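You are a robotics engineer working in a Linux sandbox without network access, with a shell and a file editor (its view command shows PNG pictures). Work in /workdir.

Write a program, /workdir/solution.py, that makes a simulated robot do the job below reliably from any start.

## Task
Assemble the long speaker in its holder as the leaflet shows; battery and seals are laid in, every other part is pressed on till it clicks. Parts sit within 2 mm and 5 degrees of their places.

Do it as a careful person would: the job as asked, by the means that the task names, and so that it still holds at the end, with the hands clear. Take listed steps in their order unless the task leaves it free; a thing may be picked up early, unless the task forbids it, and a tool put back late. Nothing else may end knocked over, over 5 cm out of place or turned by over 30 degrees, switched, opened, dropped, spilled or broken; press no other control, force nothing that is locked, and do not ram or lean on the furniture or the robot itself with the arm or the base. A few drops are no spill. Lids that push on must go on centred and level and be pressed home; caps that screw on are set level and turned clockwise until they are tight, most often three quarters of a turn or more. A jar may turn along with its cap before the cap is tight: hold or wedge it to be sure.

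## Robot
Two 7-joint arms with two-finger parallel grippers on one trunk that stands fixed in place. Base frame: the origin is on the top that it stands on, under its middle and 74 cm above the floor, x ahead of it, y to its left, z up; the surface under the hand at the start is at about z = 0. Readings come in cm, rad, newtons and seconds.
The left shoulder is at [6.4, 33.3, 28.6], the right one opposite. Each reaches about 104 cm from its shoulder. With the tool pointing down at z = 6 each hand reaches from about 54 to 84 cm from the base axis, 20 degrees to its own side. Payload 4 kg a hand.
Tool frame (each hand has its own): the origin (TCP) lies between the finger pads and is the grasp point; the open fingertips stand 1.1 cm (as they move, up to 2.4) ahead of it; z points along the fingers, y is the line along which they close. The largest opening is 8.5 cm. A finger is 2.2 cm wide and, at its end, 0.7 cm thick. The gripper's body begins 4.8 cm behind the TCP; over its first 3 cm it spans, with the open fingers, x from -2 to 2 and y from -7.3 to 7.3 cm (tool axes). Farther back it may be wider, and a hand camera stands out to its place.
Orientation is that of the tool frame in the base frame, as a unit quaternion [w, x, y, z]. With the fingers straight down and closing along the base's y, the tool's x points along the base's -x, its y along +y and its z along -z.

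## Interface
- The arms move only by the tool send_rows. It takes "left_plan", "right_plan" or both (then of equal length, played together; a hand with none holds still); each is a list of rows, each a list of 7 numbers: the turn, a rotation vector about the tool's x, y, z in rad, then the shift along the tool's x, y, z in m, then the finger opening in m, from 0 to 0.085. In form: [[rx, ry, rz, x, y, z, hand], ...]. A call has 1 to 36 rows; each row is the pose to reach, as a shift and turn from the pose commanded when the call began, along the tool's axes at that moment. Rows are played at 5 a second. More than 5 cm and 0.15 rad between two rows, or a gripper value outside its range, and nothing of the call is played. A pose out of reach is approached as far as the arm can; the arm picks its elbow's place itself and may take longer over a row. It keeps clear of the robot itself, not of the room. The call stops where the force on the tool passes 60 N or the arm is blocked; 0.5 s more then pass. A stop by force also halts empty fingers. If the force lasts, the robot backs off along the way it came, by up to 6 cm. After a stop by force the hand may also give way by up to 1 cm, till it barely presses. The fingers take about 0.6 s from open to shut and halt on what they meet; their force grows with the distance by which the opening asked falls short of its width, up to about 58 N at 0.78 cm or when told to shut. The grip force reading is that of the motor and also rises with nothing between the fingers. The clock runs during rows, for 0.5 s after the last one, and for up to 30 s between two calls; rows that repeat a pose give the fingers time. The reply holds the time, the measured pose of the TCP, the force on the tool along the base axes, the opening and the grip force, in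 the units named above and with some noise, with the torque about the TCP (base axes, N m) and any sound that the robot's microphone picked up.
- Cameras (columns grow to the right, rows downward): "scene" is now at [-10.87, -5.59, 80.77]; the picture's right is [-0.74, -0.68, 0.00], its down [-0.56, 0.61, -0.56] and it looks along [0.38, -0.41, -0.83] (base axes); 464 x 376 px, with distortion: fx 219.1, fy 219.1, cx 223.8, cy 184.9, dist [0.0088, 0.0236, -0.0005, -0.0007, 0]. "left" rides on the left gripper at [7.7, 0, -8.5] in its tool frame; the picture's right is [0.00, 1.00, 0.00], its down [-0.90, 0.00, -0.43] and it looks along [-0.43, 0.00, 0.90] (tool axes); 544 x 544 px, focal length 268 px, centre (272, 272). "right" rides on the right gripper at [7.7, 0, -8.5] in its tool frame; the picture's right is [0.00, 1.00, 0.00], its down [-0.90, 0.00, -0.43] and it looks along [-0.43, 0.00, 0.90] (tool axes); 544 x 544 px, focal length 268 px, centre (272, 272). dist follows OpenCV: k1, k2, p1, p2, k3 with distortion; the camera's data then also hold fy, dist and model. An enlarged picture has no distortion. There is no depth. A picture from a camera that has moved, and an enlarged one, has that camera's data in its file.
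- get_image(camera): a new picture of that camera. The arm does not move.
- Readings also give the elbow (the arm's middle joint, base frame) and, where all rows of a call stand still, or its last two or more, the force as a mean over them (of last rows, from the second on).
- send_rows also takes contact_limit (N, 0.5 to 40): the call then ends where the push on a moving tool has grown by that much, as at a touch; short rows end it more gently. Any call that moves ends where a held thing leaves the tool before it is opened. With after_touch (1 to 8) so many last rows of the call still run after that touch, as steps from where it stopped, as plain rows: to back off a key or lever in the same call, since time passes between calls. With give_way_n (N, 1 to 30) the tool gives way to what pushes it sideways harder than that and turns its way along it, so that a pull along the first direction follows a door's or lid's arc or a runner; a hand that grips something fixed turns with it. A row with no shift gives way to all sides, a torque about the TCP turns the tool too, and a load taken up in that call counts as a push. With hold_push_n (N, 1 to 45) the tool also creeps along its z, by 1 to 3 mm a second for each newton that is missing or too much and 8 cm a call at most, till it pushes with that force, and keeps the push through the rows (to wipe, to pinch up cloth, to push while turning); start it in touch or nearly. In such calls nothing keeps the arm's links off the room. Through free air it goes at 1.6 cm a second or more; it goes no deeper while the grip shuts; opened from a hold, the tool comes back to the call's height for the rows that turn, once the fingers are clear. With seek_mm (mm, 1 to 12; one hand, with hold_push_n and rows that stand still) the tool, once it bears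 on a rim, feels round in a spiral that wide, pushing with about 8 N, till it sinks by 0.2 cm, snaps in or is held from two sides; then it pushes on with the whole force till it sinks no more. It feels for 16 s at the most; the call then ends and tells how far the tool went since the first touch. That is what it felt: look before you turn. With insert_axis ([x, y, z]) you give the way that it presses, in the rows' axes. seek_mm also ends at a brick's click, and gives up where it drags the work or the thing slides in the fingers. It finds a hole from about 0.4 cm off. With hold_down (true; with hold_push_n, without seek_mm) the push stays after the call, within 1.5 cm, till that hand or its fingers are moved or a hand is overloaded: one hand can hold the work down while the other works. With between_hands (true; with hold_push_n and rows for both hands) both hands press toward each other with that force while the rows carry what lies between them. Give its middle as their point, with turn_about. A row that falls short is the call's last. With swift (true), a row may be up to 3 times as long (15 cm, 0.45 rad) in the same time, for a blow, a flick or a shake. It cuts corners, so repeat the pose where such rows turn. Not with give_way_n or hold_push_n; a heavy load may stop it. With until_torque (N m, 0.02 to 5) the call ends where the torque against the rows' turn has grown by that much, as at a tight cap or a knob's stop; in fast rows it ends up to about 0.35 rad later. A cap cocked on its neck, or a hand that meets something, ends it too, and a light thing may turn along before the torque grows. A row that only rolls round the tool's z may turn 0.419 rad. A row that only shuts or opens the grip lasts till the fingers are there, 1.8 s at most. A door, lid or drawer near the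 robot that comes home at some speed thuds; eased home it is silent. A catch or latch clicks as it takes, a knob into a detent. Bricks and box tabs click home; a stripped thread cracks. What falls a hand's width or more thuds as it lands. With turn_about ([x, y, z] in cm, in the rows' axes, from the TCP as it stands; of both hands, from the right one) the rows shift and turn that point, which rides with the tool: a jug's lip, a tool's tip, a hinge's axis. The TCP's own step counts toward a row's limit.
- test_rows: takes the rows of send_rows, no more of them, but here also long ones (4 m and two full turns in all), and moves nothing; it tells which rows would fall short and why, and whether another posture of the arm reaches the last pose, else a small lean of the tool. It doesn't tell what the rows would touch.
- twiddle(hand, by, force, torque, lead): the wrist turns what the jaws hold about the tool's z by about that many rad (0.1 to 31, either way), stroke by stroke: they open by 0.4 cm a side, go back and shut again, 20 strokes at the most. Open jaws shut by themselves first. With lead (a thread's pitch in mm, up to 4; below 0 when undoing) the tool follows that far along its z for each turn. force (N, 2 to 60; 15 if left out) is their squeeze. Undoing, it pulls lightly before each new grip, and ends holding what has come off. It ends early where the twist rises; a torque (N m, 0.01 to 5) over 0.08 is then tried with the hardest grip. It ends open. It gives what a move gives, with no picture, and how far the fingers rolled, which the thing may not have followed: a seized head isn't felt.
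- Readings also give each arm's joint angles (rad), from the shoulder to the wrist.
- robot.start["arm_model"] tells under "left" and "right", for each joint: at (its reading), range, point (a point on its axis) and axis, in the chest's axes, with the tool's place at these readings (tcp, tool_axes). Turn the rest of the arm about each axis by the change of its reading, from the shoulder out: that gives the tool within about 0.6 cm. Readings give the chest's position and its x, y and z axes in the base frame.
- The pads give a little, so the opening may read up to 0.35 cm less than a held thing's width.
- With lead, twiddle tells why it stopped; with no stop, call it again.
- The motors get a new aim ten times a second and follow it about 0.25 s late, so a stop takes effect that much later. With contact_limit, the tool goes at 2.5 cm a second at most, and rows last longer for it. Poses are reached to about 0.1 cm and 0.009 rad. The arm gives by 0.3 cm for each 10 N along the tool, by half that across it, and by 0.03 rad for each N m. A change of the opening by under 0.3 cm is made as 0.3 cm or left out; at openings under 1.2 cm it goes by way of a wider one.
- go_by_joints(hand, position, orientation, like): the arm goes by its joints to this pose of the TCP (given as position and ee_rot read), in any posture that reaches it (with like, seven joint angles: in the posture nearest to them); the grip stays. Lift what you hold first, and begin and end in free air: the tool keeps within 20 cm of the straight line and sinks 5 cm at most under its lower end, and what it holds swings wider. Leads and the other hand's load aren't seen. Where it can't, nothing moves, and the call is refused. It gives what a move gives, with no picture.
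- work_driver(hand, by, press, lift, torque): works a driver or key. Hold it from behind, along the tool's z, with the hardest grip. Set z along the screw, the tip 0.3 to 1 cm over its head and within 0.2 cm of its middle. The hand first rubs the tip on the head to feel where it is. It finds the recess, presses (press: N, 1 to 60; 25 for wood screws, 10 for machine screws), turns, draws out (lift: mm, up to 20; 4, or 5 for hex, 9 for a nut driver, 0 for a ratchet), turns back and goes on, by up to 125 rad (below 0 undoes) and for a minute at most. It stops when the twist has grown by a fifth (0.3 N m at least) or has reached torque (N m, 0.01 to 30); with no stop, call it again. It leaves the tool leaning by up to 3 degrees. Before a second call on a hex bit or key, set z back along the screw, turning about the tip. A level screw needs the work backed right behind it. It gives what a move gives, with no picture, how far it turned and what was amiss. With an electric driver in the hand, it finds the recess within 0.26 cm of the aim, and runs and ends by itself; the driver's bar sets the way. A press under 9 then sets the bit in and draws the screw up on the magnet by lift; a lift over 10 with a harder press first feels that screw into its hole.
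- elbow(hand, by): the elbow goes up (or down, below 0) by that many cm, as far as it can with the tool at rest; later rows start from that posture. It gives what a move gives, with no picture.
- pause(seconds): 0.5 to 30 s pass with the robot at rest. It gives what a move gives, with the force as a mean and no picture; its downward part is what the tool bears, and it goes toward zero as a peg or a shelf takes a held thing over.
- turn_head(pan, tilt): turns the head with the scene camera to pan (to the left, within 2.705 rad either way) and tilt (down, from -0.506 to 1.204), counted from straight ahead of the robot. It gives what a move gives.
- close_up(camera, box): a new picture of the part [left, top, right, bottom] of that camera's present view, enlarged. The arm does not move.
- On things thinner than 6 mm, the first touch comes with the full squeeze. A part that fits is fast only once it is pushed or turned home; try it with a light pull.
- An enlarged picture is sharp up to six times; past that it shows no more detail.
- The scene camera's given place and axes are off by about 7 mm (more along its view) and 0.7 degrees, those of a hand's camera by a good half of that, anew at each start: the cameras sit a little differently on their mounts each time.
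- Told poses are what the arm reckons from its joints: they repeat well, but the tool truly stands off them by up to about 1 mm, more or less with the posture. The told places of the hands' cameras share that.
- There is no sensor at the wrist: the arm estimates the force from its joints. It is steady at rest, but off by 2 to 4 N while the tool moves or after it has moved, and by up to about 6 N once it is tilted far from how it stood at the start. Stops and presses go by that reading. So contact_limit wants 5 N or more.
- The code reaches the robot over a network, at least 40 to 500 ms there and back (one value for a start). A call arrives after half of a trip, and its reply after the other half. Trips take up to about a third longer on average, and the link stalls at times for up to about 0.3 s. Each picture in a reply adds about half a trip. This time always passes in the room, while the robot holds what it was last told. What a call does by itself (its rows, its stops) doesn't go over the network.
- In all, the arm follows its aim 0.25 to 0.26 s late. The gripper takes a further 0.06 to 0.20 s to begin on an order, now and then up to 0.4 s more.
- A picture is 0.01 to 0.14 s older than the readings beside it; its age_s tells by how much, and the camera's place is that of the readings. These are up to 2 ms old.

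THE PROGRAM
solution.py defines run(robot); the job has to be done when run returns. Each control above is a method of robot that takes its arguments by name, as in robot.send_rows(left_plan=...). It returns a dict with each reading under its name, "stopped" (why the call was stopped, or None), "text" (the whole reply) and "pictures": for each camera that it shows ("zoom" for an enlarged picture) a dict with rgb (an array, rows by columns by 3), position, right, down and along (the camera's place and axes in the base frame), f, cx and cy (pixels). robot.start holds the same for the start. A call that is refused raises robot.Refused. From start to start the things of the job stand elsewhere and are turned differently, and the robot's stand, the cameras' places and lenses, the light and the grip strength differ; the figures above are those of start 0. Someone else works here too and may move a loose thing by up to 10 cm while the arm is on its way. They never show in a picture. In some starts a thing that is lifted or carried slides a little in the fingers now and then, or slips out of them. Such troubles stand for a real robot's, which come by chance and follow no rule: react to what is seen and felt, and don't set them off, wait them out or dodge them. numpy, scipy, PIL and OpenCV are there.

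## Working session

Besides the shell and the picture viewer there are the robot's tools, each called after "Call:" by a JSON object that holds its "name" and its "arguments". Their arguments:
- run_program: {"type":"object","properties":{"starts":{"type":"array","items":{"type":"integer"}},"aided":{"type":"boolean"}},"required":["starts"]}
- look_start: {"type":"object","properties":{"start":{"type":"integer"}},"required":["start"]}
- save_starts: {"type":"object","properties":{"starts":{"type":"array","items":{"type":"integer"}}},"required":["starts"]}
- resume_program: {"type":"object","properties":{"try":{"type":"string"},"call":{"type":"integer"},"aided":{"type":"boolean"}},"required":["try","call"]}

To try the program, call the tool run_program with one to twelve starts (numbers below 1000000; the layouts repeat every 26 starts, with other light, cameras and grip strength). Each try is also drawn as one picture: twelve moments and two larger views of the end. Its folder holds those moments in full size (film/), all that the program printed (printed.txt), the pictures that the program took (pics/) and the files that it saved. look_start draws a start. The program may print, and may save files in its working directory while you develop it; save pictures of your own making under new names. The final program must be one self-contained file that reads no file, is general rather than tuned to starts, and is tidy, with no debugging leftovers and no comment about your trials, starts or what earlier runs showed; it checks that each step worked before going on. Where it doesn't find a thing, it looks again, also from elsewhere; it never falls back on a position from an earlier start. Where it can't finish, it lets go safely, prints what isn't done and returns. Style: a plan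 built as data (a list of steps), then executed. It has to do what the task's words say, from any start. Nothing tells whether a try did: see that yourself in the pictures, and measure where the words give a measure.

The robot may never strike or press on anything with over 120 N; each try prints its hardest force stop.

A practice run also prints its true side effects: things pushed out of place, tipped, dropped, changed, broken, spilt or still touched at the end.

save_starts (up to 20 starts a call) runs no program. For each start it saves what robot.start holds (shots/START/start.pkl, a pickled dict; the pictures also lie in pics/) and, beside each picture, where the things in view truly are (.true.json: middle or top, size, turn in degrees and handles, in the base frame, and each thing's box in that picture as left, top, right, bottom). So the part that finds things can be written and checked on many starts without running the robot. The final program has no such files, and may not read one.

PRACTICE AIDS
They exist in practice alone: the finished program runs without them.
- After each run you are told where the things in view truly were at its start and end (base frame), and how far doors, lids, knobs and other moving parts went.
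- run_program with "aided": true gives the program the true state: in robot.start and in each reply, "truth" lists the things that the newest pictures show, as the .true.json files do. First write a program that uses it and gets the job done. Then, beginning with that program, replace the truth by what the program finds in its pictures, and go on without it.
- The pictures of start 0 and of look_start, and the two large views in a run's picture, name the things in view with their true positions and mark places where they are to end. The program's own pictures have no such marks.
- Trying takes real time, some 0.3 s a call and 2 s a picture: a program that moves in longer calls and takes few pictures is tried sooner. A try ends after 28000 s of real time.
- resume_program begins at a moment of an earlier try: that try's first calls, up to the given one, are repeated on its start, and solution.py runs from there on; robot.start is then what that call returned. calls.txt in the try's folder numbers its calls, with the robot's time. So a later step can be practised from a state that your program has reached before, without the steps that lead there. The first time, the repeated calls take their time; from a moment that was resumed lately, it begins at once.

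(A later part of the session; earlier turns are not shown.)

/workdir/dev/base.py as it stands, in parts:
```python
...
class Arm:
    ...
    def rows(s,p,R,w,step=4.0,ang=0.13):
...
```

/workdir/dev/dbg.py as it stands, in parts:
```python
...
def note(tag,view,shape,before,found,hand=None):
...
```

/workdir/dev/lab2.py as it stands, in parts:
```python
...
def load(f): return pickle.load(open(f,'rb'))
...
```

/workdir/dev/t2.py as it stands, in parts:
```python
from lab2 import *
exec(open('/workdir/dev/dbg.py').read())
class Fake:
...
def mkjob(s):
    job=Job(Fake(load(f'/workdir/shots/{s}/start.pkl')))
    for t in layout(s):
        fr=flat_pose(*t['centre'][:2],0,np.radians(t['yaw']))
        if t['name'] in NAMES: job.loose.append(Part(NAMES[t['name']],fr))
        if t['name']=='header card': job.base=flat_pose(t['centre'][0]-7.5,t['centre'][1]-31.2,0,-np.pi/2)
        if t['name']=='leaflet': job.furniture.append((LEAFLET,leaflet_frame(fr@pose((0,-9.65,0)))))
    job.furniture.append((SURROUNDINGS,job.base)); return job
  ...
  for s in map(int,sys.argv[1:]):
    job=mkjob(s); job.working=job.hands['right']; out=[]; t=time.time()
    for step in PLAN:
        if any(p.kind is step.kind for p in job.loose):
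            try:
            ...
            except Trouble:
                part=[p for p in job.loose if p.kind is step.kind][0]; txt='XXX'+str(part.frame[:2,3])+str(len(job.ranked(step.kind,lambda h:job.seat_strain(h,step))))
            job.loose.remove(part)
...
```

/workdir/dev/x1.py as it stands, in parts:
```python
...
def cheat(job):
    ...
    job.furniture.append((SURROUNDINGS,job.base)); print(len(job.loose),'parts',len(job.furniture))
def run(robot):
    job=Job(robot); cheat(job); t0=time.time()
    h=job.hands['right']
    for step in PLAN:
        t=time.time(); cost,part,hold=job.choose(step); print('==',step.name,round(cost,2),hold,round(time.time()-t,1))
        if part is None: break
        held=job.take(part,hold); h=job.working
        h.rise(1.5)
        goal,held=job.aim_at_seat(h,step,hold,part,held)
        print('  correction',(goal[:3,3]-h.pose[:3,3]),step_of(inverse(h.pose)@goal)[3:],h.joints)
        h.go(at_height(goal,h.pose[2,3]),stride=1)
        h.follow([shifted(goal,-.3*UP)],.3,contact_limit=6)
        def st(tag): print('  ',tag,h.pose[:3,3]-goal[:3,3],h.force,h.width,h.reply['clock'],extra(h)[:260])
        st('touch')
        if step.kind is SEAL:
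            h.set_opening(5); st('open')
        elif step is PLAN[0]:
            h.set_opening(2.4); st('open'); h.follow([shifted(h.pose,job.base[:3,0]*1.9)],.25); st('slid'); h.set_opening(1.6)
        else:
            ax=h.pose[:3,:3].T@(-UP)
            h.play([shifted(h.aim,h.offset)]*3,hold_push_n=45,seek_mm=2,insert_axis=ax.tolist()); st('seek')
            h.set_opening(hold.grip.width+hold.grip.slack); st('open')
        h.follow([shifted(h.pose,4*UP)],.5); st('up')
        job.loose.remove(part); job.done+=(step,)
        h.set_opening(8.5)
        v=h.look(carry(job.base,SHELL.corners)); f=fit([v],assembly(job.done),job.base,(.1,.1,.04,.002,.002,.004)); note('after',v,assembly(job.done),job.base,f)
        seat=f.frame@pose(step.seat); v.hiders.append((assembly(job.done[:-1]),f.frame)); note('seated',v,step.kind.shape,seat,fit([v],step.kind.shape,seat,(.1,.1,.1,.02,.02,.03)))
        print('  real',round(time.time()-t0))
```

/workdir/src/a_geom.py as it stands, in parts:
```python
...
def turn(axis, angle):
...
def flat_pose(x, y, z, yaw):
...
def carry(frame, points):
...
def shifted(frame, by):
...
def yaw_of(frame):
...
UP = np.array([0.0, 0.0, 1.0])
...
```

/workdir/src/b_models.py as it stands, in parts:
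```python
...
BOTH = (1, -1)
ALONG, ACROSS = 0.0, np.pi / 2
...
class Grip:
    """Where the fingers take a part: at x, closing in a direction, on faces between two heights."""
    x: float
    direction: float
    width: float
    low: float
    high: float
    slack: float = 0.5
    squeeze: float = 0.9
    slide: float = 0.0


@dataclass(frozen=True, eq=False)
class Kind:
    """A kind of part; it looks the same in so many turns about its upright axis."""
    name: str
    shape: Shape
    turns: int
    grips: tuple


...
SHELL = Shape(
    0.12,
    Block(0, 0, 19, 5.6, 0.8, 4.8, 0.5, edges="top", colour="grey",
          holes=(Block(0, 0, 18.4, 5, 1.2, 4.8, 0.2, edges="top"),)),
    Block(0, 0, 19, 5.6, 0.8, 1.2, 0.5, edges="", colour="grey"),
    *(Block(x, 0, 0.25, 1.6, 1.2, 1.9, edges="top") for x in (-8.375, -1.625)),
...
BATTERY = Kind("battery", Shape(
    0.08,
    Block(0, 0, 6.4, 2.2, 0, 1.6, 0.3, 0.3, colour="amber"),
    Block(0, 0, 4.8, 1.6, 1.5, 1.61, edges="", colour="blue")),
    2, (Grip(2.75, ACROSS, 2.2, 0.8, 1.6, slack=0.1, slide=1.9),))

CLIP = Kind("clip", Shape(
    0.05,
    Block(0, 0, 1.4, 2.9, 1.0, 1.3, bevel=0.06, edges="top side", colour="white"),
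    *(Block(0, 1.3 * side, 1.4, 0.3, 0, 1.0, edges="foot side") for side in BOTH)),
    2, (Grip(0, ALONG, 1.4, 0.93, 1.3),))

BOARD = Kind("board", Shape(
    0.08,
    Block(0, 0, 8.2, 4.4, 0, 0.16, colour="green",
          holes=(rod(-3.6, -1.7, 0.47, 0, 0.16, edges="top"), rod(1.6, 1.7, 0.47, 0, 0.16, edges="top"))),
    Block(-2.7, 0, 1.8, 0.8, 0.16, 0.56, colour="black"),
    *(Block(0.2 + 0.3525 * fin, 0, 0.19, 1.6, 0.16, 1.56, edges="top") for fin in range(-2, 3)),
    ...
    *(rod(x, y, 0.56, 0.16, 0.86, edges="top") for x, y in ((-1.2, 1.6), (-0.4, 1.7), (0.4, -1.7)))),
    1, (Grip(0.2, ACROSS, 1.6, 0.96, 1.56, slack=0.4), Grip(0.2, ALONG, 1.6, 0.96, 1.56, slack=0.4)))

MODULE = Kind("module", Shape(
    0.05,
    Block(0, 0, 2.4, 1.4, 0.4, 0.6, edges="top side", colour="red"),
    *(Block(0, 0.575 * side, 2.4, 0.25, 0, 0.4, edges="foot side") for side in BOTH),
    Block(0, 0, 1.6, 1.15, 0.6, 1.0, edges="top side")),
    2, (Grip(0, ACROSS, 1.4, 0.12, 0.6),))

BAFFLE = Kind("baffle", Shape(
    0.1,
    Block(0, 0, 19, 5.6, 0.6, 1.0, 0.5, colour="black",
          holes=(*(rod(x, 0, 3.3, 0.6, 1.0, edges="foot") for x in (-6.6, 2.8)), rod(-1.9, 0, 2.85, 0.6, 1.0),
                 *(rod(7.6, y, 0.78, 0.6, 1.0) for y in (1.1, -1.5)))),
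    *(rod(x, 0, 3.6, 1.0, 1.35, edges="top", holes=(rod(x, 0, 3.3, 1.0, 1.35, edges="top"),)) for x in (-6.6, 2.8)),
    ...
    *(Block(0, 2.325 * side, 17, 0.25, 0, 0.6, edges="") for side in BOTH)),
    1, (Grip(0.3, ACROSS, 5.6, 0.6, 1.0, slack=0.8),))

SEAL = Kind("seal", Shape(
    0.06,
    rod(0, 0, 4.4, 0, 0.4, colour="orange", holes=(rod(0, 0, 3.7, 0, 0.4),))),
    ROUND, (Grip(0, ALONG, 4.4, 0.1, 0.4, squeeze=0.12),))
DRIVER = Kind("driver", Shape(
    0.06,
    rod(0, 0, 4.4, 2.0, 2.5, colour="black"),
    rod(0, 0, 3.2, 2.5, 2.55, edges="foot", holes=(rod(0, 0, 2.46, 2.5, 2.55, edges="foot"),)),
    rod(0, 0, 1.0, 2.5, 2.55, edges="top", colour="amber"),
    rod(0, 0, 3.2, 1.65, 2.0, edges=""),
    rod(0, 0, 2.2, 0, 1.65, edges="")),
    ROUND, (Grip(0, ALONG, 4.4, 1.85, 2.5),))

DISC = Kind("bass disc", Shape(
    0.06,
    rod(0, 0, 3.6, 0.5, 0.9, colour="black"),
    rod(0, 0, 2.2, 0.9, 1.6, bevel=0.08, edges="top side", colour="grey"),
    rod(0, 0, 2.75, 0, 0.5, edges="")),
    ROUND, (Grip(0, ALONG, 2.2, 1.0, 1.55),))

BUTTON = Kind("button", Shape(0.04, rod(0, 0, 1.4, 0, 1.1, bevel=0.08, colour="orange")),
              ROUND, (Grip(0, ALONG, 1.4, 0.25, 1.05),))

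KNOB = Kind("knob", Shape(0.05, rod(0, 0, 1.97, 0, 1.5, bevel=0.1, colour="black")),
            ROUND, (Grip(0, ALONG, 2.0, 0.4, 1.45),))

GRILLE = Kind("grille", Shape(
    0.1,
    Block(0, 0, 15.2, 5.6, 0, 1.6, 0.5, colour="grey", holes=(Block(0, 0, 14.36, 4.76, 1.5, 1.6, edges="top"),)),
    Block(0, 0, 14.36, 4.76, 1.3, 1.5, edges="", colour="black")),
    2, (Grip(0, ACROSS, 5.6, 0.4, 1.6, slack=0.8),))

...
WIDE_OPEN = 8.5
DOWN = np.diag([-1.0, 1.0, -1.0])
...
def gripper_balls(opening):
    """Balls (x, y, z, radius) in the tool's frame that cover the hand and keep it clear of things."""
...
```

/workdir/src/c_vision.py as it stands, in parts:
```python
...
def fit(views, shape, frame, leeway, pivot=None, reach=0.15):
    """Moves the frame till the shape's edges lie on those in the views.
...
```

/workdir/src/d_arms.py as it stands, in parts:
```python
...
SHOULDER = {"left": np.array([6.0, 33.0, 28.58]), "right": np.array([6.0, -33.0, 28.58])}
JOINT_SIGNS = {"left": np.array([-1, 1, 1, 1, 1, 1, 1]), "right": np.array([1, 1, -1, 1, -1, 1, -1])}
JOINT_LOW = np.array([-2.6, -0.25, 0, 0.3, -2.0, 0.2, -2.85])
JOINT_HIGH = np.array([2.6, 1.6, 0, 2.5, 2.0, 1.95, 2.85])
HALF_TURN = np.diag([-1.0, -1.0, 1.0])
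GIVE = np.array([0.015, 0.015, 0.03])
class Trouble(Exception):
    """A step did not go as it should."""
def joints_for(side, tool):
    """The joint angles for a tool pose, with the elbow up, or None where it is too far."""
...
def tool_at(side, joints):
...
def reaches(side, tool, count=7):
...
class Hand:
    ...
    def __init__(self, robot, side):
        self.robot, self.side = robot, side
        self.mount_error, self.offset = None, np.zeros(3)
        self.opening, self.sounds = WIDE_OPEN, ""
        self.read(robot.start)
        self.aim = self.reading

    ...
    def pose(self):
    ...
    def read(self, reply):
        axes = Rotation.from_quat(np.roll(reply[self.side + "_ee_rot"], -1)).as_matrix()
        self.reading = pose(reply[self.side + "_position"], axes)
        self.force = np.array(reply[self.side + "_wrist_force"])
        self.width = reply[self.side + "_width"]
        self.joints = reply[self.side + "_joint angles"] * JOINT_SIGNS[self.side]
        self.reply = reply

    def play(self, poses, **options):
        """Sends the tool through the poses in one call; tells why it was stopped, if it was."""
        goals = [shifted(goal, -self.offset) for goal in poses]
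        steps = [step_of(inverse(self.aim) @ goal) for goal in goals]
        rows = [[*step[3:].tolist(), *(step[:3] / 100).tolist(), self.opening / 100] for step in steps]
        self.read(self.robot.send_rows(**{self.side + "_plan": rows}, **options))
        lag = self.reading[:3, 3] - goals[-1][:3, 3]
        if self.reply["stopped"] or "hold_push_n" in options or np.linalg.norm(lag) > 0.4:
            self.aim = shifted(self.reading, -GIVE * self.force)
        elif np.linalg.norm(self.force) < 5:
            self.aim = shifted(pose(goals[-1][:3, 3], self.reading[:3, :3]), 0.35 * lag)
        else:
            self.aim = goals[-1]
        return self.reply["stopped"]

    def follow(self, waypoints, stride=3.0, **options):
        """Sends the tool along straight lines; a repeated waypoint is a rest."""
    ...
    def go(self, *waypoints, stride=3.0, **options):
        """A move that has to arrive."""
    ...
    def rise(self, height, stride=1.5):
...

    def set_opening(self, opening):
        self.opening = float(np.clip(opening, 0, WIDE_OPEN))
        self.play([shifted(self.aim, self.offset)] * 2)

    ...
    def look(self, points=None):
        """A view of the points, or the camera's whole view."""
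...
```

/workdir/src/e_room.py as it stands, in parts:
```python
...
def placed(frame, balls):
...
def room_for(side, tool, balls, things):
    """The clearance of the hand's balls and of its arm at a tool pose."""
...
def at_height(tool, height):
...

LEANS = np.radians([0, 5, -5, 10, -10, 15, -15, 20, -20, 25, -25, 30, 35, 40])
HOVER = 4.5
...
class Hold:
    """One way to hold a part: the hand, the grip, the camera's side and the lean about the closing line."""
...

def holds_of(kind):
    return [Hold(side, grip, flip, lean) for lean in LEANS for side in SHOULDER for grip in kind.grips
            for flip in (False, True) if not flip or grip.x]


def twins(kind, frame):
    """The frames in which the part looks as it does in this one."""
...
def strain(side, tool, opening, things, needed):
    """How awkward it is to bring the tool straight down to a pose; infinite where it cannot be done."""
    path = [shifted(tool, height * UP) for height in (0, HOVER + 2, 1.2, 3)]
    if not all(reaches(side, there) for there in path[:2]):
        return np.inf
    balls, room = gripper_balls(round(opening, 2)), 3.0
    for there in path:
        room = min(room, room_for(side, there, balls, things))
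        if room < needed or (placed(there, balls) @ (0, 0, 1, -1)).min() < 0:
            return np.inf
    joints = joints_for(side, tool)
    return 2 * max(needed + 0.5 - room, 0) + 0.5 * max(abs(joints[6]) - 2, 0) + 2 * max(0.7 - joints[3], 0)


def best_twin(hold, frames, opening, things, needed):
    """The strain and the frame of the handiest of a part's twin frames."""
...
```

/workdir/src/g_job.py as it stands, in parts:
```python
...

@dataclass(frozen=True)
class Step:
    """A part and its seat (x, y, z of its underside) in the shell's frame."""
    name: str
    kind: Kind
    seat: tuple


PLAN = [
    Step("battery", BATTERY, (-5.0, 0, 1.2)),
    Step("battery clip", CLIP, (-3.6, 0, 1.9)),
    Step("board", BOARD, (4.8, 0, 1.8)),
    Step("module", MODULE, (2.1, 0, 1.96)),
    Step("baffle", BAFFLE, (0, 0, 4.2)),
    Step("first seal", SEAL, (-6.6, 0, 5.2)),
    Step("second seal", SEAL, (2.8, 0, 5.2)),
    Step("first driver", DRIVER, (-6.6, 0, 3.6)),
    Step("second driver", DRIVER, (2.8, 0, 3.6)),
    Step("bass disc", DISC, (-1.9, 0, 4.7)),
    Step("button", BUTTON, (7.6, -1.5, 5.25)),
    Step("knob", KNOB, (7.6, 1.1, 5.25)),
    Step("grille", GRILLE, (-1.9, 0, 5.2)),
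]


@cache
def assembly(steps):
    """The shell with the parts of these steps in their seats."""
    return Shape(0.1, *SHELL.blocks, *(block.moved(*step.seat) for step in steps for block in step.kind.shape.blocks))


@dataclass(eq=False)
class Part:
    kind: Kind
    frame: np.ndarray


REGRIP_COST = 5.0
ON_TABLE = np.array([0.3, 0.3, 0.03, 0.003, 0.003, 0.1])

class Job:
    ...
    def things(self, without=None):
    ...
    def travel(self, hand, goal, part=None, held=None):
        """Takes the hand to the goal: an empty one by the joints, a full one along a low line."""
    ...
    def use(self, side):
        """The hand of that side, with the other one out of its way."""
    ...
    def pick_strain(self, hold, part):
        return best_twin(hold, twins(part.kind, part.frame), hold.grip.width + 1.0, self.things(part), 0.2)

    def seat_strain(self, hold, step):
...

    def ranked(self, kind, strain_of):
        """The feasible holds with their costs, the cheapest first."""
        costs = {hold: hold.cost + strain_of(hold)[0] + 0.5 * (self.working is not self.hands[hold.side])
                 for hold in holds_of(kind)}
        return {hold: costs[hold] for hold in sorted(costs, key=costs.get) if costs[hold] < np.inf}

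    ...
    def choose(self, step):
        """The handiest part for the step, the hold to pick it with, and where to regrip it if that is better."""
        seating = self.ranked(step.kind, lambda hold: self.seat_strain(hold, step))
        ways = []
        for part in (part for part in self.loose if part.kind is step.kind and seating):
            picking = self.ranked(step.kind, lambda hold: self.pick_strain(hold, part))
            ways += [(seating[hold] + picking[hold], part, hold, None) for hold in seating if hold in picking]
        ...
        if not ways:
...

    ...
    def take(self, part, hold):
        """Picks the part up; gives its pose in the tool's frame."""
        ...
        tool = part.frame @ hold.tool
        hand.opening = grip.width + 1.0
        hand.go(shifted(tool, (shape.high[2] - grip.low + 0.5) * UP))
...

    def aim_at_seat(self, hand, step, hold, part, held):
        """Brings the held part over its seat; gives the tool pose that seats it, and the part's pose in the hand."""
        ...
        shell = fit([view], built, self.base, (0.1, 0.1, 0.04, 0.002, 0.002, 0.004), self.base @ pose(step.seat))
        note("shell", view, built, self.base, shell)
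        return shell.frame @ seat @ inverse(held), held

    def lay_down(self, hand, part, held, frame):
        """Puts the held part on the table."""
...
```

```bash
cd /workdir
python - <<'EOF'
import re
s=open('src/b_models.py').read()
s=s.replace('''    """Where the fingers take a part: at x, closing in a direction, on faces between two heights."""
    x: float
    direction: float
    width: float
    low: float
    high: float
    slack: float = 0.5
    squeeze: float = 0.9
    slide: float = 0.0
''','''    """Where the fingers take a part: at x, closing in a direction, on faces between two heights.

    They let go by opening by the slack and sliding along x. A grip that cannot seat the part only moves it.
    """
    x: float
    direction: float
    width: float
    low: float
    high: float
    slack: float = 0.5
    squeeze: float = 0.9
    slide: float = 0.0
    seats: bool = True


def tips(x, opening, height, *directions):
    """Ways to set the fingertips on top of a part."""
    return tuple(Grip(x, direction, opening, height, height + 0.05, slack=0) for direction in directions)
''')
s=s.replace('''    """A kind of part; it looks the same in so many turns about its upright axis."""
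    name: str
    shape: Shape
    turns: int
    grips: tuple
''','''    """A kind of part; it looks the same in so many turns about its upright axis. One with presses clicks home."""
    name: str
    shape: Shape
    turns: int
    grips: tuple
    presses: tuple = ()
''')
s=s.replace('''    2, (Grip(2.75, ACROSS, 2.2, 0.8, 1.6, slack=0.1, slide=1.9),))''','''    2, (Grip(2.75, ACROSS, 2.2, 0.8, 1.6, slack=0.1, slide=1.9),
        Grip(0, ACROSS, 2.2, 0.3, 1.4, seats=False), Grip(0, ALONG, 6.4, 0.3, 1.4, seats=False)))''')
s=s.replace('''    2, (Grip(0, ALONG, 1.4, 0.93, 1.3),))''','''    2, (Grip(0, ALONG, 1.4, 0.93, 1.3), Grip(0, ACROSS, 2.9, 0.3, 1.3, seats=False)),
    tips(0, 0, 1.3, ALONG, ACROSS))''')
s=s.replace('''Grip(0.2, ALONG, 1.6, 0.96, 1.56, slack=0.4)))''','''Grip(0.2, ALONG, 1.6, 0.96, 1.56, slack=0.4)),
    tips(0.2, 0, 1.56, ALONG, ACROSS))''')
s=s.replace('''    2, (Grip(0, ACROSS, 1.4, 0.12, 0.6),))''','''    2, (Grip(0, ACROSS, 1.4, 0.12, 0.6), Grip(0, ALONG, 2.4, 0.12, 0.6, seats=False)),
    tips(0, 0, 1.0, ALONG, ACROSS))''')
s=s.replace('''    1, (Grip(0.3, ACROSS, 5.6, 0.6, 1.0, slack=0.8),))''','''    1, (Grip(0.3, ACROSS, 5.6, 0.6, 1.0, slack=0.8),),
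    tips(0.3, 3.8, 1.0, ACROSS))''')
s=s.replace('''ROUND, (Grip(0, ALONG, 4.4, 1.85, 2.5),))''','''ROUND, (Grip(0, ALONG, 4.4, 1.85, 2.5),), tips(0, 3.2, 2.5, ALONG))''')
s=s.replace('''ROUND, (Grip(0, ALONG, 2.2, 1.0, 1.55),))''','''ROUND, (Grip(0, ALONG, 2.2, 1.0, 1.55),), tips(0, 0, 1.6, ALONG))''')
s=s.replace('''ROUND, (Grip(0, ALONG, 1.4, 0.25, 1.05),))''','''ROUND, (Grip(0, ALONG, 1.4, 0.25, 1.05),), tips(0, 0, 1.1, ALONG))''')
s=s.replace('''ROUND, (Grip(0, ALONG, 2.0, 0.4, 1.45),))''','''ROUND, (Grip(0, ALONG, 2.0, 0.4, 1.45),), tips(0, 0, 1.5, ALONG))''')
s=s.replace('''    2, (Grip(0, ACROSS, 5.6, 0.4, 1.6, slack=0.8),))''','''    2, (Grip(0, ACROSS, 5.6, 0.4, 1.6, slack=0.8),), tips(0, 4.4, 1.6, ACROSS))''')
open('src/b_models.py','w').write(s)

s=open('src/e_room.py').read()
s=s.replace('''def holds_of(kind):
    return [Hold(side, grip, flip, lean) for lean in LEANS for side in SHOULDER for grip in kind.grips
            for flip in (False, True) if not flip or grip.x]''','''def holds_of(grips):
    return [Hold(side, grip, flip, lean) for lean in LEANS for side in SHOULDER for grip in grips
            for flip in (False, True) if not flip or grip.x]''')
open('src/e_room.py','w').write(s)

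s=open('src/g_job.py').read()
s=s.replace('''    def ranked(self, kind, strain_of):''','''    def ranked(self, grips, strain_of):''').replace('for hold in holds_of(kind)}','for hold in holds_of(grips)}')
s=s.replace('''        seating = self.ranked(step.kind, lambda hold: self.seat_strain(hold, step))''','''        seating = self.ranked([grip for grip in step.kind.grips if grip.seats], lambda hold: self.seat_strain(hold, step))''')
s=s.replace('''self.ranked(step.kind, lambda hold: self.pick_strain(hold, part))''','''self.ranked(step.kind.grips, lambda hold: self.pick_strain(hold, part))''')
open('src/g_job.py','w').write(s)

s=open('dev/t2.py').read()
s=s.replace("        if t['name']=='leaflet'","        if t['name']=='long grey shell': job.base=flat_pose(*t['centre'][:2],0,-np.pi/2)\n        if t['name']=='leaflet'")
s=s.replace("job.ranked(step.kind,lambda","job.ranked(step.kind.grips,lambda")
s=s.replace("    job=mkjob(s); job.working","    job=mkjob(s)\n    if job.base is None: print(s,'no base'); continue\n    job.working")
open('dev/t2.py','w').write(s)
EOF
cd dev; (python t2.py 4 17 21 23 5 6 7 > /tmp/o1 2>&1 &) ; python t2.py 8 9 10 11 12 24 25; sleep 20; cat /tmp/o1
```

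```text
8 [ 19. -10.] r-10>r0 r0 l-5 - l0 l-10 r-10 l0 r-15 r5 - l10 l0 22
9 [ 29. -50.] r-5 l0>r0 r-20>r0 r0 r0 r0 r-10 r0 r0 r0 r0 r0 r0 19
10 [ 29. -40.] l-10 XXX[ 22.9 -32.1]29 r-15 r-10>r-5 r0 r5 r0 r5 - - r0 r0 r0 17
11 [ 29. -40.] l-15 r-5 r-5 r-10 r0 r5 r0 r5 r0 r-5 r0 r0 XXX[ 16.4 -35.8]23 20
12 [ 29. -40.] r10 r-5 r-5 l-15 r0 r5 l30>r0 r5 r-15 r0 r0 r5 r0 18
24 no base
25 [ 29. -40.] r10 l15 r0 - r0 r5 - r5 r5 r0 - r0 r0 11
4 [ 29. -40.] XXX[ 16.6 -38.7]31 r-5 r0 l15 r0 r5 r0 r5 r0 r-5 r0 r0 r0 19
17 [ 29. -40.] l-15 XXX[ 35.  -35.7]29 l0>r0 r5 r0 r5 r0 r5 l15 r0 r0 r0 r0 18
21 [19. 10.] r-5 r0 r0 r-15>r0 r0 r5 l0 l5 r5 r0 - r0 l0 30
23 [ 24. -40.] l-15 r-15 r-10 XXX[ 13.1 -36.9]12 l10 r15 r-15 r-10 r-5 r-10 r5 r0 r20 13
5 no base
6 [ 19. -10.] r0 r0 l0 l0 l0 l-5 r0 r5 l0 l0 - l0 l10 24
7 [ 29. -50.] r-20 r0 r-25 r-25>r0 r0 r0 r0 r0 r5 r0 r0 - r0 20
```

```bash
cd /workdir/dev; cat > t3.py <<'EOF'
from t2 import *
def diag(s,kind,ndone):
    job=mkjob(s); job.done=tuple(PLAN[:ndone])
    for st in job.done:
        ps=[p for p in job.loose if p.kind is st.kind]
        if ps: job.loose.remove(ps[0])
    part=[p for p in job.loose if p.kind is kind][0]; print(s,kind.name,part.frame[:2,3],np.degrees(yaw_of(part.frame)).round(),'base',job.base[:2,3])
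    rows=[]; things=job.things(part)
    for hold in holds_of(kind.grips):
        for fr in twins(kind,part.frame):
            tool=fr@hold.tool; path=[shifted(tool,h*UP) for h in (0,HOVER+2,1.2,3)]
            if not all(reaches(hold.side,t) for t in path[:2]): continue
            b=gripper_balls(round(hold.grip.width+1,2))
            r=[min(room_for(hold.side,t,b,[th]) for t in path) for th in things]
            k=int(np.argmin(r)); rows.append((r[k],hold.side,round(np.degrees(hold.lean)),hold.grip.x,round(hold.grip.direction,1),k,things[k][1][:2,3].round(),(placed(tool,b)@(0,0,1,-1)).min().round(2)))
    rows.sort(key=lambda r:-r[0])
    for r in rows[:5]: print('   ',round(r[0],2),*r[1:])
diag(10,CLIP,1); diag(17,CLIP,1); diag(11,GRILLE,12); diag(4,BATTERY,0); diag(23,MODULE,3)
EOF
python t3.py
```

```text
10 clip [ 22.9 -32.1] -26.0 base [ 29. -40.]
    -0.11 left 10 0 1.6 5 [ 29. -40.] 0.4
    -0.11 left -10 0 1.6 5 [ 29. -40.] 0.4
    -0.26 left 5 0 1.6 5 [ 29. -40.] 0.4
    -0.26 left -5 0 1.6 5 [ 29. -40.] 0.4
    -0.3 left 20 0 0.0 5 [ 29. -40.] 0.96
17 clip [ 35.  -35.7] -166.0 base [ 29. -40.]
    0.16 left 10 0 0.0 4 [ 29. -40.] 0.96
    0.16 right 10 0 0.0 4 [ 29. -40.] 0.96
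    0.16 right -10 0 0.0 4 [ 29. -40.] 0.96
    0.15 right 5 0 0.0 4 [ 29. -40.] 0.96
    0.15 right -5 0 0.0 4 [ 29. -40.] 0.96
11 grille [ 16.4 -35.8] -97.0 base [ 29. -40.]
    -1.4 left 35 0 1.6 0 [0. 0.] 0.6
    -1.51 left 30 0 1.6 0 [0. 0.] 0.61
    -1.55 left 0 0 1.6 0 [0. 0.] 0.64
    -1.59 left 25 0 1.6 0 [0. 0.] 0.62
    -1.59 left -25 0 1.6 0 [0. 0.] 0.62
4 battery [ 16.6 -38.7] 91.0 base [ 29. -40.]
    -0.43 left 20 2.75 1.6 0 [0. 0.] 0.86
    -0.59 left 25 2.75 1.6 0 [0. 0.] 0.86
    -0.6 left 10 2.75 1.6 0 [0. 0.] 0.87
    -0.66 left 5 0 1.6 0 [0. 0.] 0.37
    -0.7 left 15 2.75 1.6 0 [0. 0.] 0.87
23 module [ 13.1 -36.9] 80.0 base [ 24. -40.]
    -1.84 left -5 0 0.0 0 [0. 0.] 0.2
    -2.53 left 40 0 1.6 0 [0. 0.] 0.15
    -3.17 left 35 0 1.6 0 [0. 0.] 0.15
    -3.78 left 30 0 1.6 0 [0. 0.] 0.15
    -3.81 left 0 0 1.6 0 [0. 0.] 0.15
```

```bash
cd /workdir/dev; cat > t4.py <<'EOF'
from t2 import *
st=load('/workdir/shots/4/start.pkl')
for s in ('left','right'):
    m=st['arm_model'][s]; print([j['range'] for j in m['joints']] if 'joints' in m else m)
job=mkjob(4); part=[p for p in job.loose if p.kind is BATTERY][0]; things=job.things(part)
for hold in holds_of(BATTERY.grips[2:]):
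    if hold.side=='right' and abs(hold.lean)>.4:
        for fr in twins(BATTERY,part.frame):
            tool=fr@hold.tool; j=joints_for('right',tool)
            print(round(np.degrees(hold.lean)),j,[round(room_for('right',tool,gripper_balls(7.4),[th]),2) for th in things[:6]])
EOF
python t4.py
```

```text
{'at': [0.82955, 0.44733, -0.04992, 1.39801, 0.02234, 1.29695, 2.26107], 'range': [[-3.05433, 3.05433], [-2.19911, 2.19911], [-3.05433, 3.05433], [0.03491, 2.53073], [-3.05433, 3.05433], [-2.04204, 2.04204], [-3.05433, 3.05433]], 'point': [[6.0, 33.0, -12.83], [6.4, 33.36, 0.0], [13.01, 27.08, 18.97], [18.67, 19.96, 37.95], [30.95, 4.08, 32.33], [37.43, -3.8, 29.46], [37.41, -3.81, 12.71]], 'axis': [[0.0, 0.0, -1.0], [0.7377, 0.6751, 0.0], [0.292, -0.3191, 0.9016], [0.7671, 0.6412, -0.0216], [0.6129, -0.7424, -0.2706], [0.7712, 0.6367, -0.0001], [-0.0001, 0.0001, -1.0]], 'slides': [False, False, False, False, False, False, False], 'tcp': [37.41, -3.81, -1.49], 'tool_axes': [[-1.0, 0.0001, 0.0001], [0.0001, 1.0, 0.0001], [-0.0001, 0.0001, -1.0]]}
{'at': [-1.54078, 0.09425, 0.03054, 1.69733, -0.00349, 1.34949, -1.56905], 'range': [[-3.05433, 3.05433], [-2.19911, 2.19911], [-3.05433, 3.05433], [0.03491, 2.53073], [-3.05433, 3.05433], [-2.04204, 2.04204], [-3.05433, 3.05433]], 'point': [[6.0, -33.0, -12.83], [5.46, -33.02, 0.0], [4.88, -35.01, 20.95], [5.58, -36.99, 41.89], [6.2, -57.33, 37.33], [6.2, -67.67, 35.01], [6.23, -67.67, 18.26]], 'axis': [[0.0, 0.0, 1.0], [0.9996, 0.03, 0.0], [-0.0028, 0.094, -0.9956], [1.0, -0.0005, -0.0029], [0.0011, 0.9757, 0.219], [1.0, -0.0013, 0.0006], [-0.0006, 0.0005, 1.0]], 'slides': [False, False, False, False, False, False, False], 'tcp': [6.24, -67.68, 4.06], 'tool_axes': [[-1.0, -0.0005, -0.0006], [-0.0005, 1.0, -0.0005], [0.0006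, -0.0005, -1.0]]}
25 [-0.224  0.658  0.     2.518 -0.261  0.402 -3.12 ] [np.float64(0.78), 3.0, 3.0, 3.0, 3.0, 3.0]Traceback (most recent call last):
  File "/workdir/dev/t4.py", line 10, in <module>
    print(round(np.degrees(hold.lean)),j,[round(room_for('right',tool,gripper_balls(7.4),[th]),2) for th in things[:6]])
                                                ~~~~~~~~^^^^^^^^^^^^^^^^^^^^^^^^^^^^^^^^^^^^^^
  File "/workdir/src/e_room.py", line 39, in room_for
    return clearance(np.vstack([placed(tool, balls), arm_balls(side, joints_for(side, tool))]), things)
                                                     ~~~~~~~~~^^^^^^^^^^^^^^^^^^^^^^^^^^^^^^
  File "/workdir/src/d_arms.py", line 40, in arm_balls
    swing = turn("z", joints[0])
                      ~~~~~~^^^
TypeError: 'NoneType' object is not subscriptable
```

```bash
cd /workdir; python - <<'EOF'
s=open('src/b_models.py').read()
s=s.replace("Grip(0, ACROSS, 2.9, 0.3, 1.3, seats=False)","Grip(0, ACROSS, 2.9, 0.93, 1.3, seats=False)")
s=s.replace("(Grip(0.3, ACROSS, 5.6, 0.6, 1.0, slack=0.8),),","(Grip(0.3, ACROSS, 5.6, 0.6, 1.0, slack=0.8), *(Grip(5 * end, ACROSS, 5.6, 0.3, 1.0, seats=False) for end in BOTH)),")
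s=s.replace("(Grip(0, ACROSS, 5.6, 0.4, 1.6, slack=0.8),), tips","(Grip(0, ACROSS, 5.6, 0.4, 1.6, slack=0.8), Grip(5.8, ACROSS, 5.6, 0.3, 1.6, seats=False)),\n    tips")
open('src/b_models.py','w').write(s)
s=open('src/d_arms.py').read()
s=s.replace("0.2, -2.85])","0.2, -np.pi])").replace("1.95, 2.85])","1.95, np.pi])")
open('src/d_arms.py','w').write(s)
s=open('src/g_job.py').read()
s=s.replace("hold.grip.width + 1.0, self.things(part), 0.2)","hold.grip.width + APPROACH, self.things(part), 0.1)")
s=s.replace("REGRIP_COST = 5.0","REGRIP_COST = 5.0\nAPPROACH = 0.7")
s=s.replace("hand.opening = grip.width + 1.0","hand.opening = grip.width + APPROACH")
open('src/g_job.py','w').write(s)
s=open('src/e_room.py').read()
s=s.replace("0.5 * max(abs(joints[6]) - 2, 0)","2 * max(abs(joints[6]) - 2, 0) ** 2")
open('src/e_room.py','w').write(s)
EOF
cd dev; (python t2.py 4 17  > /tmp/o1 2>&1 &) ; python t2.py 10 11 23; cat /tmp/o1; python t3.py
```

```text
10 [ 29. -40.] l-10 l5>r-5 r-15 r-10>r-5 r0 r5 r0 r5 - - r0 r0 r0 21
11 [ 29. -40.] r10 r-5 r-5 r-10 r0 r5 r0 r5 r0 r-5 r0 r0 l10>r0 23
23 [ 24. -40.] l10 r-15 r-10 XXX[ 13.1 -36.9]18 l10 r15 r-15 r-10 r-5 r-10 r5 r0 r0>l5 21
4 [ 29. -40.] r30 r-5 r0 l15 r0 r5 r0 r5 r0 r-5 r0 r0 r0 25
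17 [ 29. -40.] l-15 r-5 l0>r0 r5 r0 r5 r0 r5 l15 r0 r0 r0 r0 23
10 clip [ 22.9 -32.1] -26.0 base [ 29. -40.]
    0.42 left 10 0 1.6 5 [ 29. -40.] 1.03
    0.42 left -10 0 1.6 5 [ 29. -40.] 1.03
    0.33 left 5 0 1.6 5 [ 29. -40.] 1.03
    0.33 left -5 0 1.6 5 [ 29. -40.] 1.03
    0.23 left 0 0 1.6 5 [ 29. -40.] 1.03
17 clip [ 35.  -35.7] -166.0 base [ 29. -40.]
    0.23 right 0 0 1.6 4 [ 29. -40.] 1.03
    0.23 right 0 0 1.6 4 [ 29. -40.] 1.03
    0.18 right 5 0 1.6 4 [ 29. -40.] 1.03
    0.18 right -5 0 1.6 4 [ 29. -40.] 1.03
    0.16 left 10 0 0.0 4 [ 29. -40.] 0.96
11 grille [ 16.4 -35.8] -97.0 base [ 29. -40.]
    2.58 right 35 5.8 1.6 0 [0. 0.] 0.5
    2.58 right 40 5.8 1.6 0 [0. 0.] 0.48
    2.57 right 30 5.8 1.6 0 [0. 0.] 0.51
    1.94 right 40 5.8 1.6 0 [0. 0.] 0.48
    1.92 left 35 5.8 1.6 0 [0. 0.] 0.5
4 battery [ 16.6 -38.7] 91.0 base [ 29. -40.]
    2.58 right 35 0 0.0 0 [0. 0.] 0.54
    2.57 right 30 2.75 1.6 0 [0. 0.] 0.86
    2.57 right 35 0 1.6 0 [0. 0.] 0.36
    2.57 right 40 0 1.6 0 [0. 0.] 0.35
    2.57 right 40 2.75 1.6 0 [0. 0.] 0.85
23 module [ 13.1 -36.9] 80.0 base [ 24. -40.]
    0.04 right 40 0 0.0 0 [0. 0.] 0.18
    -1.17 right 35 0 0.0 0 [0. 0.] 0.18
    -1.84 left -5 0 0.0 0 [0. 0.] 0.2
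    -2.53 left 40 0 1.6 0 [0. 0.] 0.15
    -3.17 left 35 0 1.6 0 [0. 0.] 0.15
```

```bash
cd /workdir; python - <<'EOF'
s=open('src/e_room.py').read()
s=s.replace("25, -25, 30, 35, 40])","25, -25, 30, -30, 35, 40, 45, 50])")
open('src/e_room.py','w').write(s)

s=open('src/d_arms.py').read()
s=s.replace('''        self.opening, self.sounds = WIDE_OPEN, ""''','''        self.opening, self.clicks = WIDE_OPEN, 0''')
s=s.replace('''        self.reply = reply

''','''        self.squeeze = reply[self.side + "_grip_force"]
        self.clicks += "snap" in (reply.get("heard") or "")
        self.reply = reply

''',1)
s=s.replace('''        if self.reply["stopped"] or "hold_push_n" in options or np.linalg.norm(lag) > 0.4:
            self.aim = shifted(self.reading, -GIVE * self.force)
        elif np.linalg.norm(self.force) < 5:''','''        if loaded and not self.reply["stopped"]:
            self.aim = goals[-1]
        elif self.reply["stopped"] or np.linalg.norm(lag) > 0.4:
            self.aim = shifted(self.reading, -GIVE * self.force)
        elif np.linalg.norm(self.force) < 5:''')
s=s.replace("def play(self, poses, **options):","def play(self, poses, loaded=False, **options):")
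s=s.replace('''    def set_opening(self, opening):''','''    def press(self, force, depth):
        """Presses straight down till a click, the force or the depth is reached, and lets up again."""
        start, rest, clicks = self.pose, self.force.clip(-3, 3), self.clicks
        lead = np.zeros(3)
        for _ in range(9):
            missing = force * UP + rest - self.force
            if self.clicks > clicks or missing[2] < 2 or self.force[2] > 55 or start[2, 3] - self.pose[2, 3] > depth:
                break
            lead -= (missing * (0.015, 0.015, 0.034)).clip(-0.45, 0.45)
            if self.play([shifted(start, lead)] * 2, loaded=True):
                break
            note_press(self, start)
        reached, sunk = self.force[2] - rest[2], self.pose[2, 3] - start[2, 3]
        self.play([shifted(start, (sunk + 0.05) * UP)] * 2)
        return reached

    def set_opening(self, opening):''')
open('src/d_arms.py','w').write(s)

s=open('src/g_job.py').read()
a=s.index('@dataclass(frozen=True)\nclass Step'); b=s.index('@cache\ndef assembly')
s=s[:a]+'''@dataclass(frozen=True)
class Step:
    """A part and its seat (x, y, z of its underside) in the shell's frame.

    Once it is less than entry over the seat it is past every edge that could catch it; till then it is felt for at the hops.
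    """
    name: str
    kind: Kind
    seat: tuple
    entry: float
    hops: tuple


SIDEWAYS = tuple((0, 0.07 * k * side) for k in (1, 2, 3, 4) for side in BOTH)
ALL_ROUND = tuple(sorted(((0.075 * a, 0.075 * b) for a in range(-2, 3) for b in range(-3, 4) if a or b),
                         key=lambda hop: np.hypot(1.2 * hop[0], hop[1])))

PLAN = [
    Step("battery", BATTERY, (-5.0, 0, 1.2), 0.35, ALL_ROUND),
    Step("battery clip", CLIP, (-3.6, 0, 1.9), 0.5, SIDEWAYS),
    Step("board", BOARD, (4.8, 0, 1.8), 0.35, ALL_ROUND),
    Step("module", MODULE, (2.1, 0, 1.96), 0.27, SIDEWAYS),
    Step("baffle", BAFFLE, (0, 0, 4.2), 0.35, ALL_ROUND),
    Step("first seal", SEAL, (-6.6, 0, 5.2), 0.18, ALL_ROUND),
    Step("second seal", SEAL, (2.8, 0, 5.2), 0.18, ALL_ROUND),
    Step("first driver", DRIVER, (-6.6, 0, 3.6), 0.45, ALL_ROUND),
    Step("second driver", DRIVER, (2.8, 0, 3.6), 0.45, ALL_ROUND),
    Step("bass disc", DISC, (-1.9, 0, 4.7), 0.3, ALL_ROUND),
    Step("button", BUTTON, (7.6, -1.5, 5.25), 0.5, ALL_ROUND),
    Step("knob", KNOB, (7.6, 1.1, 5.25), 0.5, ALL_ROUND),
    Step("grille", GRILLE, (-1.9, 0, 5.2), 0.35, ALL_ROUND),
]


'''+s[b:]
s+='''
    def lower(self, hand, step, goal):
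        """Lowers the held part to its seat, feeling for the way in where it catches; gives the height left."""
        hops, hop = iter(step.hops), np.zeros(3)
        hand.go(at_height(goal, hand.pose[2, 3]), stride=1)
        hand.follow([shifted(goal, 2.2 * UP)], 0.8, contact_limit=8)
        while True:
            hand.follow([shifted(goal, hop - 0.25 * UP)], 0.15, contact_limit=6)
            caught = hand.pose[2, 3] - goal[2, 3]
            note_touch("touch", hand, goal)
            if caught < step.entry:
                return caught
            while hand.pose[2, 3] - goal[2, 3] > caught - 0.15:
                over = shifted(goal, hop + (caught + 0.15) * UP)
                hop = next(hops, None)
                if hop is None:
                    raise Trouble("it does not go in")
                hop = self.base[:3, :2] @ hop
                aside = shifted(goal, hop + (caught + 0.15) * UP)
                hand.play([over, over, aside, aside, *[shifted(aside, -0.45 * UP)] * 2], loaded=True)
                note_touch("hop", hand, goal)

    def let_go(self, hand, grip):
        hand.set_opening(grip.width + grip.slack + 0.1 * (grip.slide > 0))
        if grip.slide:
            hand.follow([shifted(hand.pose, self.base[:3, 0] * grip.slide)], 0.25)
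            hand.set_opening(grip.width - 0.6)

    def press_home(self, step, shell):
        """Presses the part with the fingertips."""
        seat, things = twins(step.kind, shell @ pose(step.seat)), self.things()
        choices = self.ranked(step.kind.presses, lambda hold: best_twin(hold, seat, hold.grip.width, things, 0.05))
        hold = next(iter(choices))
        hand, tool = self.use(hold.side), best_twin(hold, seat, hold.grip.width, things, 0.05)[1] @ hold.tool
        hand.opening = hold.grip.width
        self.travel(hand, shifted(tool, HOVER * UP))
        hand.go(shifted(tool, 1.2 * UP), stride=1, contact_limit=10)
        hand.follow([shifted(tool, -0.3 * UP)], 0.15, contact_limit=6)
        note_touch("tips", hand, tool)
        hand.press(52, 0.8)
        note_touch("pressed", hand, tool)
        hand.rise(HOVER)
'''
open('src/g_job.py','w').write(s)
open('dev/dbg.py','a').write('''
def note_touch(tag,h,goal): print('  ',tag,(h.pose[:3,3]-goal[:3,3]).round(2),h.force,h.width,h.reply['clock'],h.reply.get('heard') or '',(h.reply['stopped'] or '')[:18])
def note_press(h,start): print('     p',(h.pose[:3,3]-start[:3,3]).round(2),h.force,h.reply.get('heard') or '',(h.reply['stopped'] or '')[:60])
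''')
s=open('dev/x1.py').read()
s=s[:s.index('def run(robot)')]+'''def run(robot):
    job=Job(robot); cheat(job); t0=time.time()
    for step in PLAN:
        cost,part,hold,spot=job.choose(step); print('==',step.name,round(cost,2),hold.side,round(np.degrees(hold.lean)),spot is not None)
        held=job.take(part,hold); h=job.working
        h.rise(1.5)
        if spot is not None:
            job.lay_down(h,part,held,spot)
            cost,part,hold,spot=job.choose(step); print('==',step.name,round(cost,2),hold.side,round(np.degrees(hold.lean)),spot is not None)
            held=job.take(part,hold); h=job.working; h.rise(1.5)
        goal,held=job.aim_at_seat(h,step,hold,part,held); shell=job.shell
        gap=job.lower(h,step,goal); clicks=h.clicks
        if step.kind.presses: h.press(0.6*h.squeeze,gap+.15); note_touch('in grip',h,goal)
        job.let_go(h,hold.grip)
        h.follow([shifted(h.pose,4*UP)],.5); note_touch('up',h,goal)
        job.loose.remove(part)
        if step.kind.presses and h.clicks==clicks: job.press_home(step,shell); h=job.working
        job.done+=(step,)
        h.set_opening(8.5)
        v=h.look(carry(job.base,SHELL.corners)); f=fit([v],assembly(job.done),job.base,(.1,.1,.04,.002,.002,.004)); note('after',v,assembly(job.done),job.base,f)
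        seat=f.frame@pose(step.seat); v.hiders.append((assembly(job.done[:-1]),f.frame)); note('seated',v,step.kind.shape,seat,fit([v],step.kind.shape,seat,(.1,.1,.1,.02,.02,.03)))
        print('  real',round(time.time()-t0))
'''
open('dev/x1.py','w').write(s)
s=open('src/g_job.py').read()
s=s.replace('''        note("shell", view, built, self.base, shell)
''','''        note("shell", view, built, self.base, shell)
        self.shell = shell.frame
''')
open('src/g_job.py','w').write(s)
EOF
dev/build.sh dev/dbg.py dev/x1.py; cd dev; python t2.py 0 1 2 3
```

```text
1104 solution.py
0 [ 29. -40.] l-10 l15 r0 r-5 r0 r5 r15 r5 r15 r0 r0 r0 r0 27
1 [ 29. -40.] l10 l-15 r0 r-5 r0 r5 r0 r-10 l15 r0 r0 r0 r0 28
2 [ 29. -40.] l10 r-5 r0 - r-10 r5 r0 r5 l15 r0 r0 - r0 23
3 [ 29. -40.] l10 l-15 r0 r-5 r0 r5 r0 r5 l20 r0 - - r0 18
```

Call:
{"name": "run_program", "arguments": {"starts": [0], "aided": true}}

```text
start 0: the program crashed; ended at 28 s after 15 calls; force stops 0; side effects: none; picture: runs/020_start0/film.png
truly, at the start (base frame, cm): battery pack middle [18.1, -35.7, 0.8], turned 154.0 degrees; orange seal middle [54.3, -66.3, 0.2], turned 139.0 degrees; orange seal middle [11.0, -50.4, 0.2], turned -78.0 degrees; white battery clip middle [12.6, -14.9, 0.7], turned 142.0 degrees; circuit board middle [46.4, -16.5, 2.2], turned -94.0 degrees; red wireless module middle [31.6, -17.5, 0.5], turned -157.0 degrees; black baffle middle [40.6, -36.5, 0.9], turned 77.0 degrees; bar driver middle [33.9, -59.8, 1.3], turned -93.0 degrees; bar driver middle [19.0, -45.7, 1.3], turned 37.0 degrees; silver bass disc middle [22.9, -72.0, 0.8], turned 161.0 degrees; ribbed volume knob middle [15.5, -78.4, 0.8], turned -88.0 degrees; orange power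 button middle [20.8, -59.7, 0.6], turned 5.0 degrees; long grille middle [42.8, -56.8, 0.8], turned -88.0 degrees; header card middle [36.5, -8.8, 7.4], turned -180.0 degrees; long divider middle [36.5, -5.6, 2.1], turned -180.0 degrees; short divider middle [43.6, 0.8, 2.1], turned -180.0 degrees
truly, at the end (base frame, cm): battery pack middle [18.1, -35.7, 0.8], turned 154.0 degrees; orange seal middle [54.3, -66.3, 0.2], turned 139.0 degrees; orange seal middle [11.0, -50.4, 0.2], turned -78.0 degrees; white battery clip middle [12.6, -14.9, 0.7], turned 142.0 degrees; circuit board middle [46.4, -16.5, 2.2], turned -94.0 degrees; red wireless module middle [31.6, -17.5, 0.5], turned -157.0 degrees; black baffle middle [40.6, -36.5, 0.9], turned 77.0 degrees; bar driver middle [33.9, -59.8, 1.3], turned -93.0 degrees; bar driver middle [19.0, -45.7, 1.3], turned 37.0 degrees; silver bass disc middle [22.9, -72.0, 0.8], turned 161.0 degrees; ribbed volume knob middle [15.5, -78.4, 0.8], turned -88.0 degrees; orange power button middle [20.8, -59.7, 0.6], turned 5.0 degrees; long grille middle [42.8, -56.8, 0.8], turned -88.0 degrees; long grey shell middle [29.0, -40.0, 2.8], turned -90.0 degrees
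13 parts 4
== battery 6.35 left -10 False
Traceback (most recent call last):
  File "solution.py", line 1087, in run
    held=job.take(part,hold); h=job.working
  File "solution.py", line 962, in take
    self.travel(hand, shifted(part.frame @ hold.tool, HOVER * UP))
    ~~~~~~~~~~~^^^^^^^^^^^^^^^^^^^^^^^^^^^^^^^^^^^^^^^^^^^^^^^^^^^
  File "solution.py", line 876, in travel
    way = route(hand, goal, balls, self.things(part), tallest + 0.8 if self.loose or self.done else 26)
  File "solution.py", line 733, in route
    raise Trouble(f"there is no way for the {hand.side} hand")
<run_path>.Trouble: there is no way for the left hand
```

```bash
cd /workdir/dev; cat > t5.py <<'EOF'
from t2 import *
job=mkjob(0); job.working=job.hands['right']
c,part,hold,spot=job.choose(PLAN[0]); goal=shifted(job.pick_strain(hold,part)[1]@hold.tool,HOVER*UP); print(goal)
side='left'
sw=1.3; start=pose(SHOULDER[side] + turn("z", sw) @ (27, 0, 10), turn("z", sw + np.pi) @ DOWN)
a,b=joints_for(side,start),joints_for(side,goal); print(a,b)
balls=gripper_balls(8.5); th=job.things(part)
for s in np.linspace(0,1,21):
    t=tool_at(side,a+(b-a)*s)
    print(round(s,2),t[:3,3].round(),[ (round(room_for(side,at_height(t,z),balls,th),1) if reaches(side,at_height(t,z),6) else None) for z in (6,10,15,20,30,40,50)])
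t=time.time()
for k in range(100): room_for(side,goal,balls,th)
print((time.time()-t)*10,'ms')
EOF
python t5.py
```

```text
[[  0.885  -0.438  -0.156  15.856]
 [ -0.432  -0.899   0.076 -34.606]
 [ -0.174   0.     -0.985   7.879]
 [  0.      0.      0.      1.   ]]
[ 1.3   -0.105  0.     1.705  0.     1.542  0.   ] [-1.364  1.269  0.     0.389 -0.138  1.591 -0.905]
0.0 [13. 59. 39.] [np.float64(-1.9), np.float64(0.2), np.float64(2.0), 3.0, 3.0, 3.0, 3.0]
0.05 [18. 60. 39.] [np.float64(-4.4), np.float64(-3.1), np.float64(1.9), 3.0, 3.0, 3.0, 3.0]
0.1 [23. 61. 39.] [np.float64(-6.0), np.float64(-3.1), np.float64(1.8), 3.0, 3.0, 3.0, 3.0]
0.15 [28. 60. 38.] [np.float64(-6.0), np.float64(-3.2), np.float64(1.8), 3.0, 3.0, 3.0, 3.0]
0.2 [34. 59. 38.] [np.float64(-6.0), np.float64(-3.3), np.float64(1.7), 3.0, 3.0, 3.0, None]
0.25 [39. 56. 37.] [np.float64(-6.0), np.float64(-3.3), np.float64(1.7), 3.0, 3.0, 3.0, None]
0.3 [44. 53. 36.] [np.float64(-6.0), np.float64(-3.3), np.float64(-2.0), np.float64(-2.0), np.float64(1.8), 3.0, None]
0.35 [49. 48. 35.] [np.float64(-7.3), np.float64(-7.3), np.float64(-7.3), np.float64(-7.2), np.float64(-1.3), 3.0, None]
0.4 [53. 43. 34.] [np.float64(-11.9), np.float64(-11.9), np.float64(-11.9), np.float64(-7.3), np.float64(-4.0), np.float64(3.0), None]
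0.45 [56. 36. 33.] [np.float64(-13.6), np.float64(-13.6), np.float64(-12.4), np.float64(-9.4), np.float64(-4.0), np.float64(2.8), None]
0.5 [59. 29. 31.] [np.float64(-13.0), np.float64(-13.0), np.float64(-12.0), np.float64(-10.2), np.float64(-4.4), np.float64(2.6), None]
0.55 [60. 22. 29.] [np.float64(-13.8), np.float64(-13.5), np.float64(-12.6), np.float64(-10.7), np.float64(-4.4), None, None]
0.6 [60. 14. 27.] [np.float64(-14.0), np.float64(-13.7), np.float64(-12.2), np.float64(-10.3), np.float64(-4.4), None, None]
0.65 [58.  6. 25.] [np.float64(-12.9), np.float64(-12.5), np.float64(-10.9), np.float64(-8.3), np.float64(-4.4), None, None]
0.7 [56. -2. 23.] [np.float64(-8.6), np.float64(-8.4), np.float64(-8.2), np.float64(-7.5), np.float64(-4.4), None, None]
0.75 [ 52. -10.  21.] [np.float64(-3.4), np.float64(-3.4), np.float64(-3.4), np.float64(-3.4), np.float64(-0.9), None, None]
0.8 [ 47. -17.  19.] [np.float64(-0.9), np.float64(-0.6), np.float64(1.4), 3.0, None, None, None]
0.85 [ 40. -23.  16.] [np.float64(2.5), 3.0, 3.0, 3.0, None, None, None]
0.9 [ 33. -28.  13.] [np.float64(0.1), 3.0, 3.0, None, None, None, None]
0.95 [ 25. -32.  11.] [np.float64(2.2), 3.0, 3.0, None, None, None, None]
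1.0 [ 16. -35.   8.] [np.float64(2.0), np.float64(2.0), None, None, None, None, None]
0.9442353248596191 ms
```

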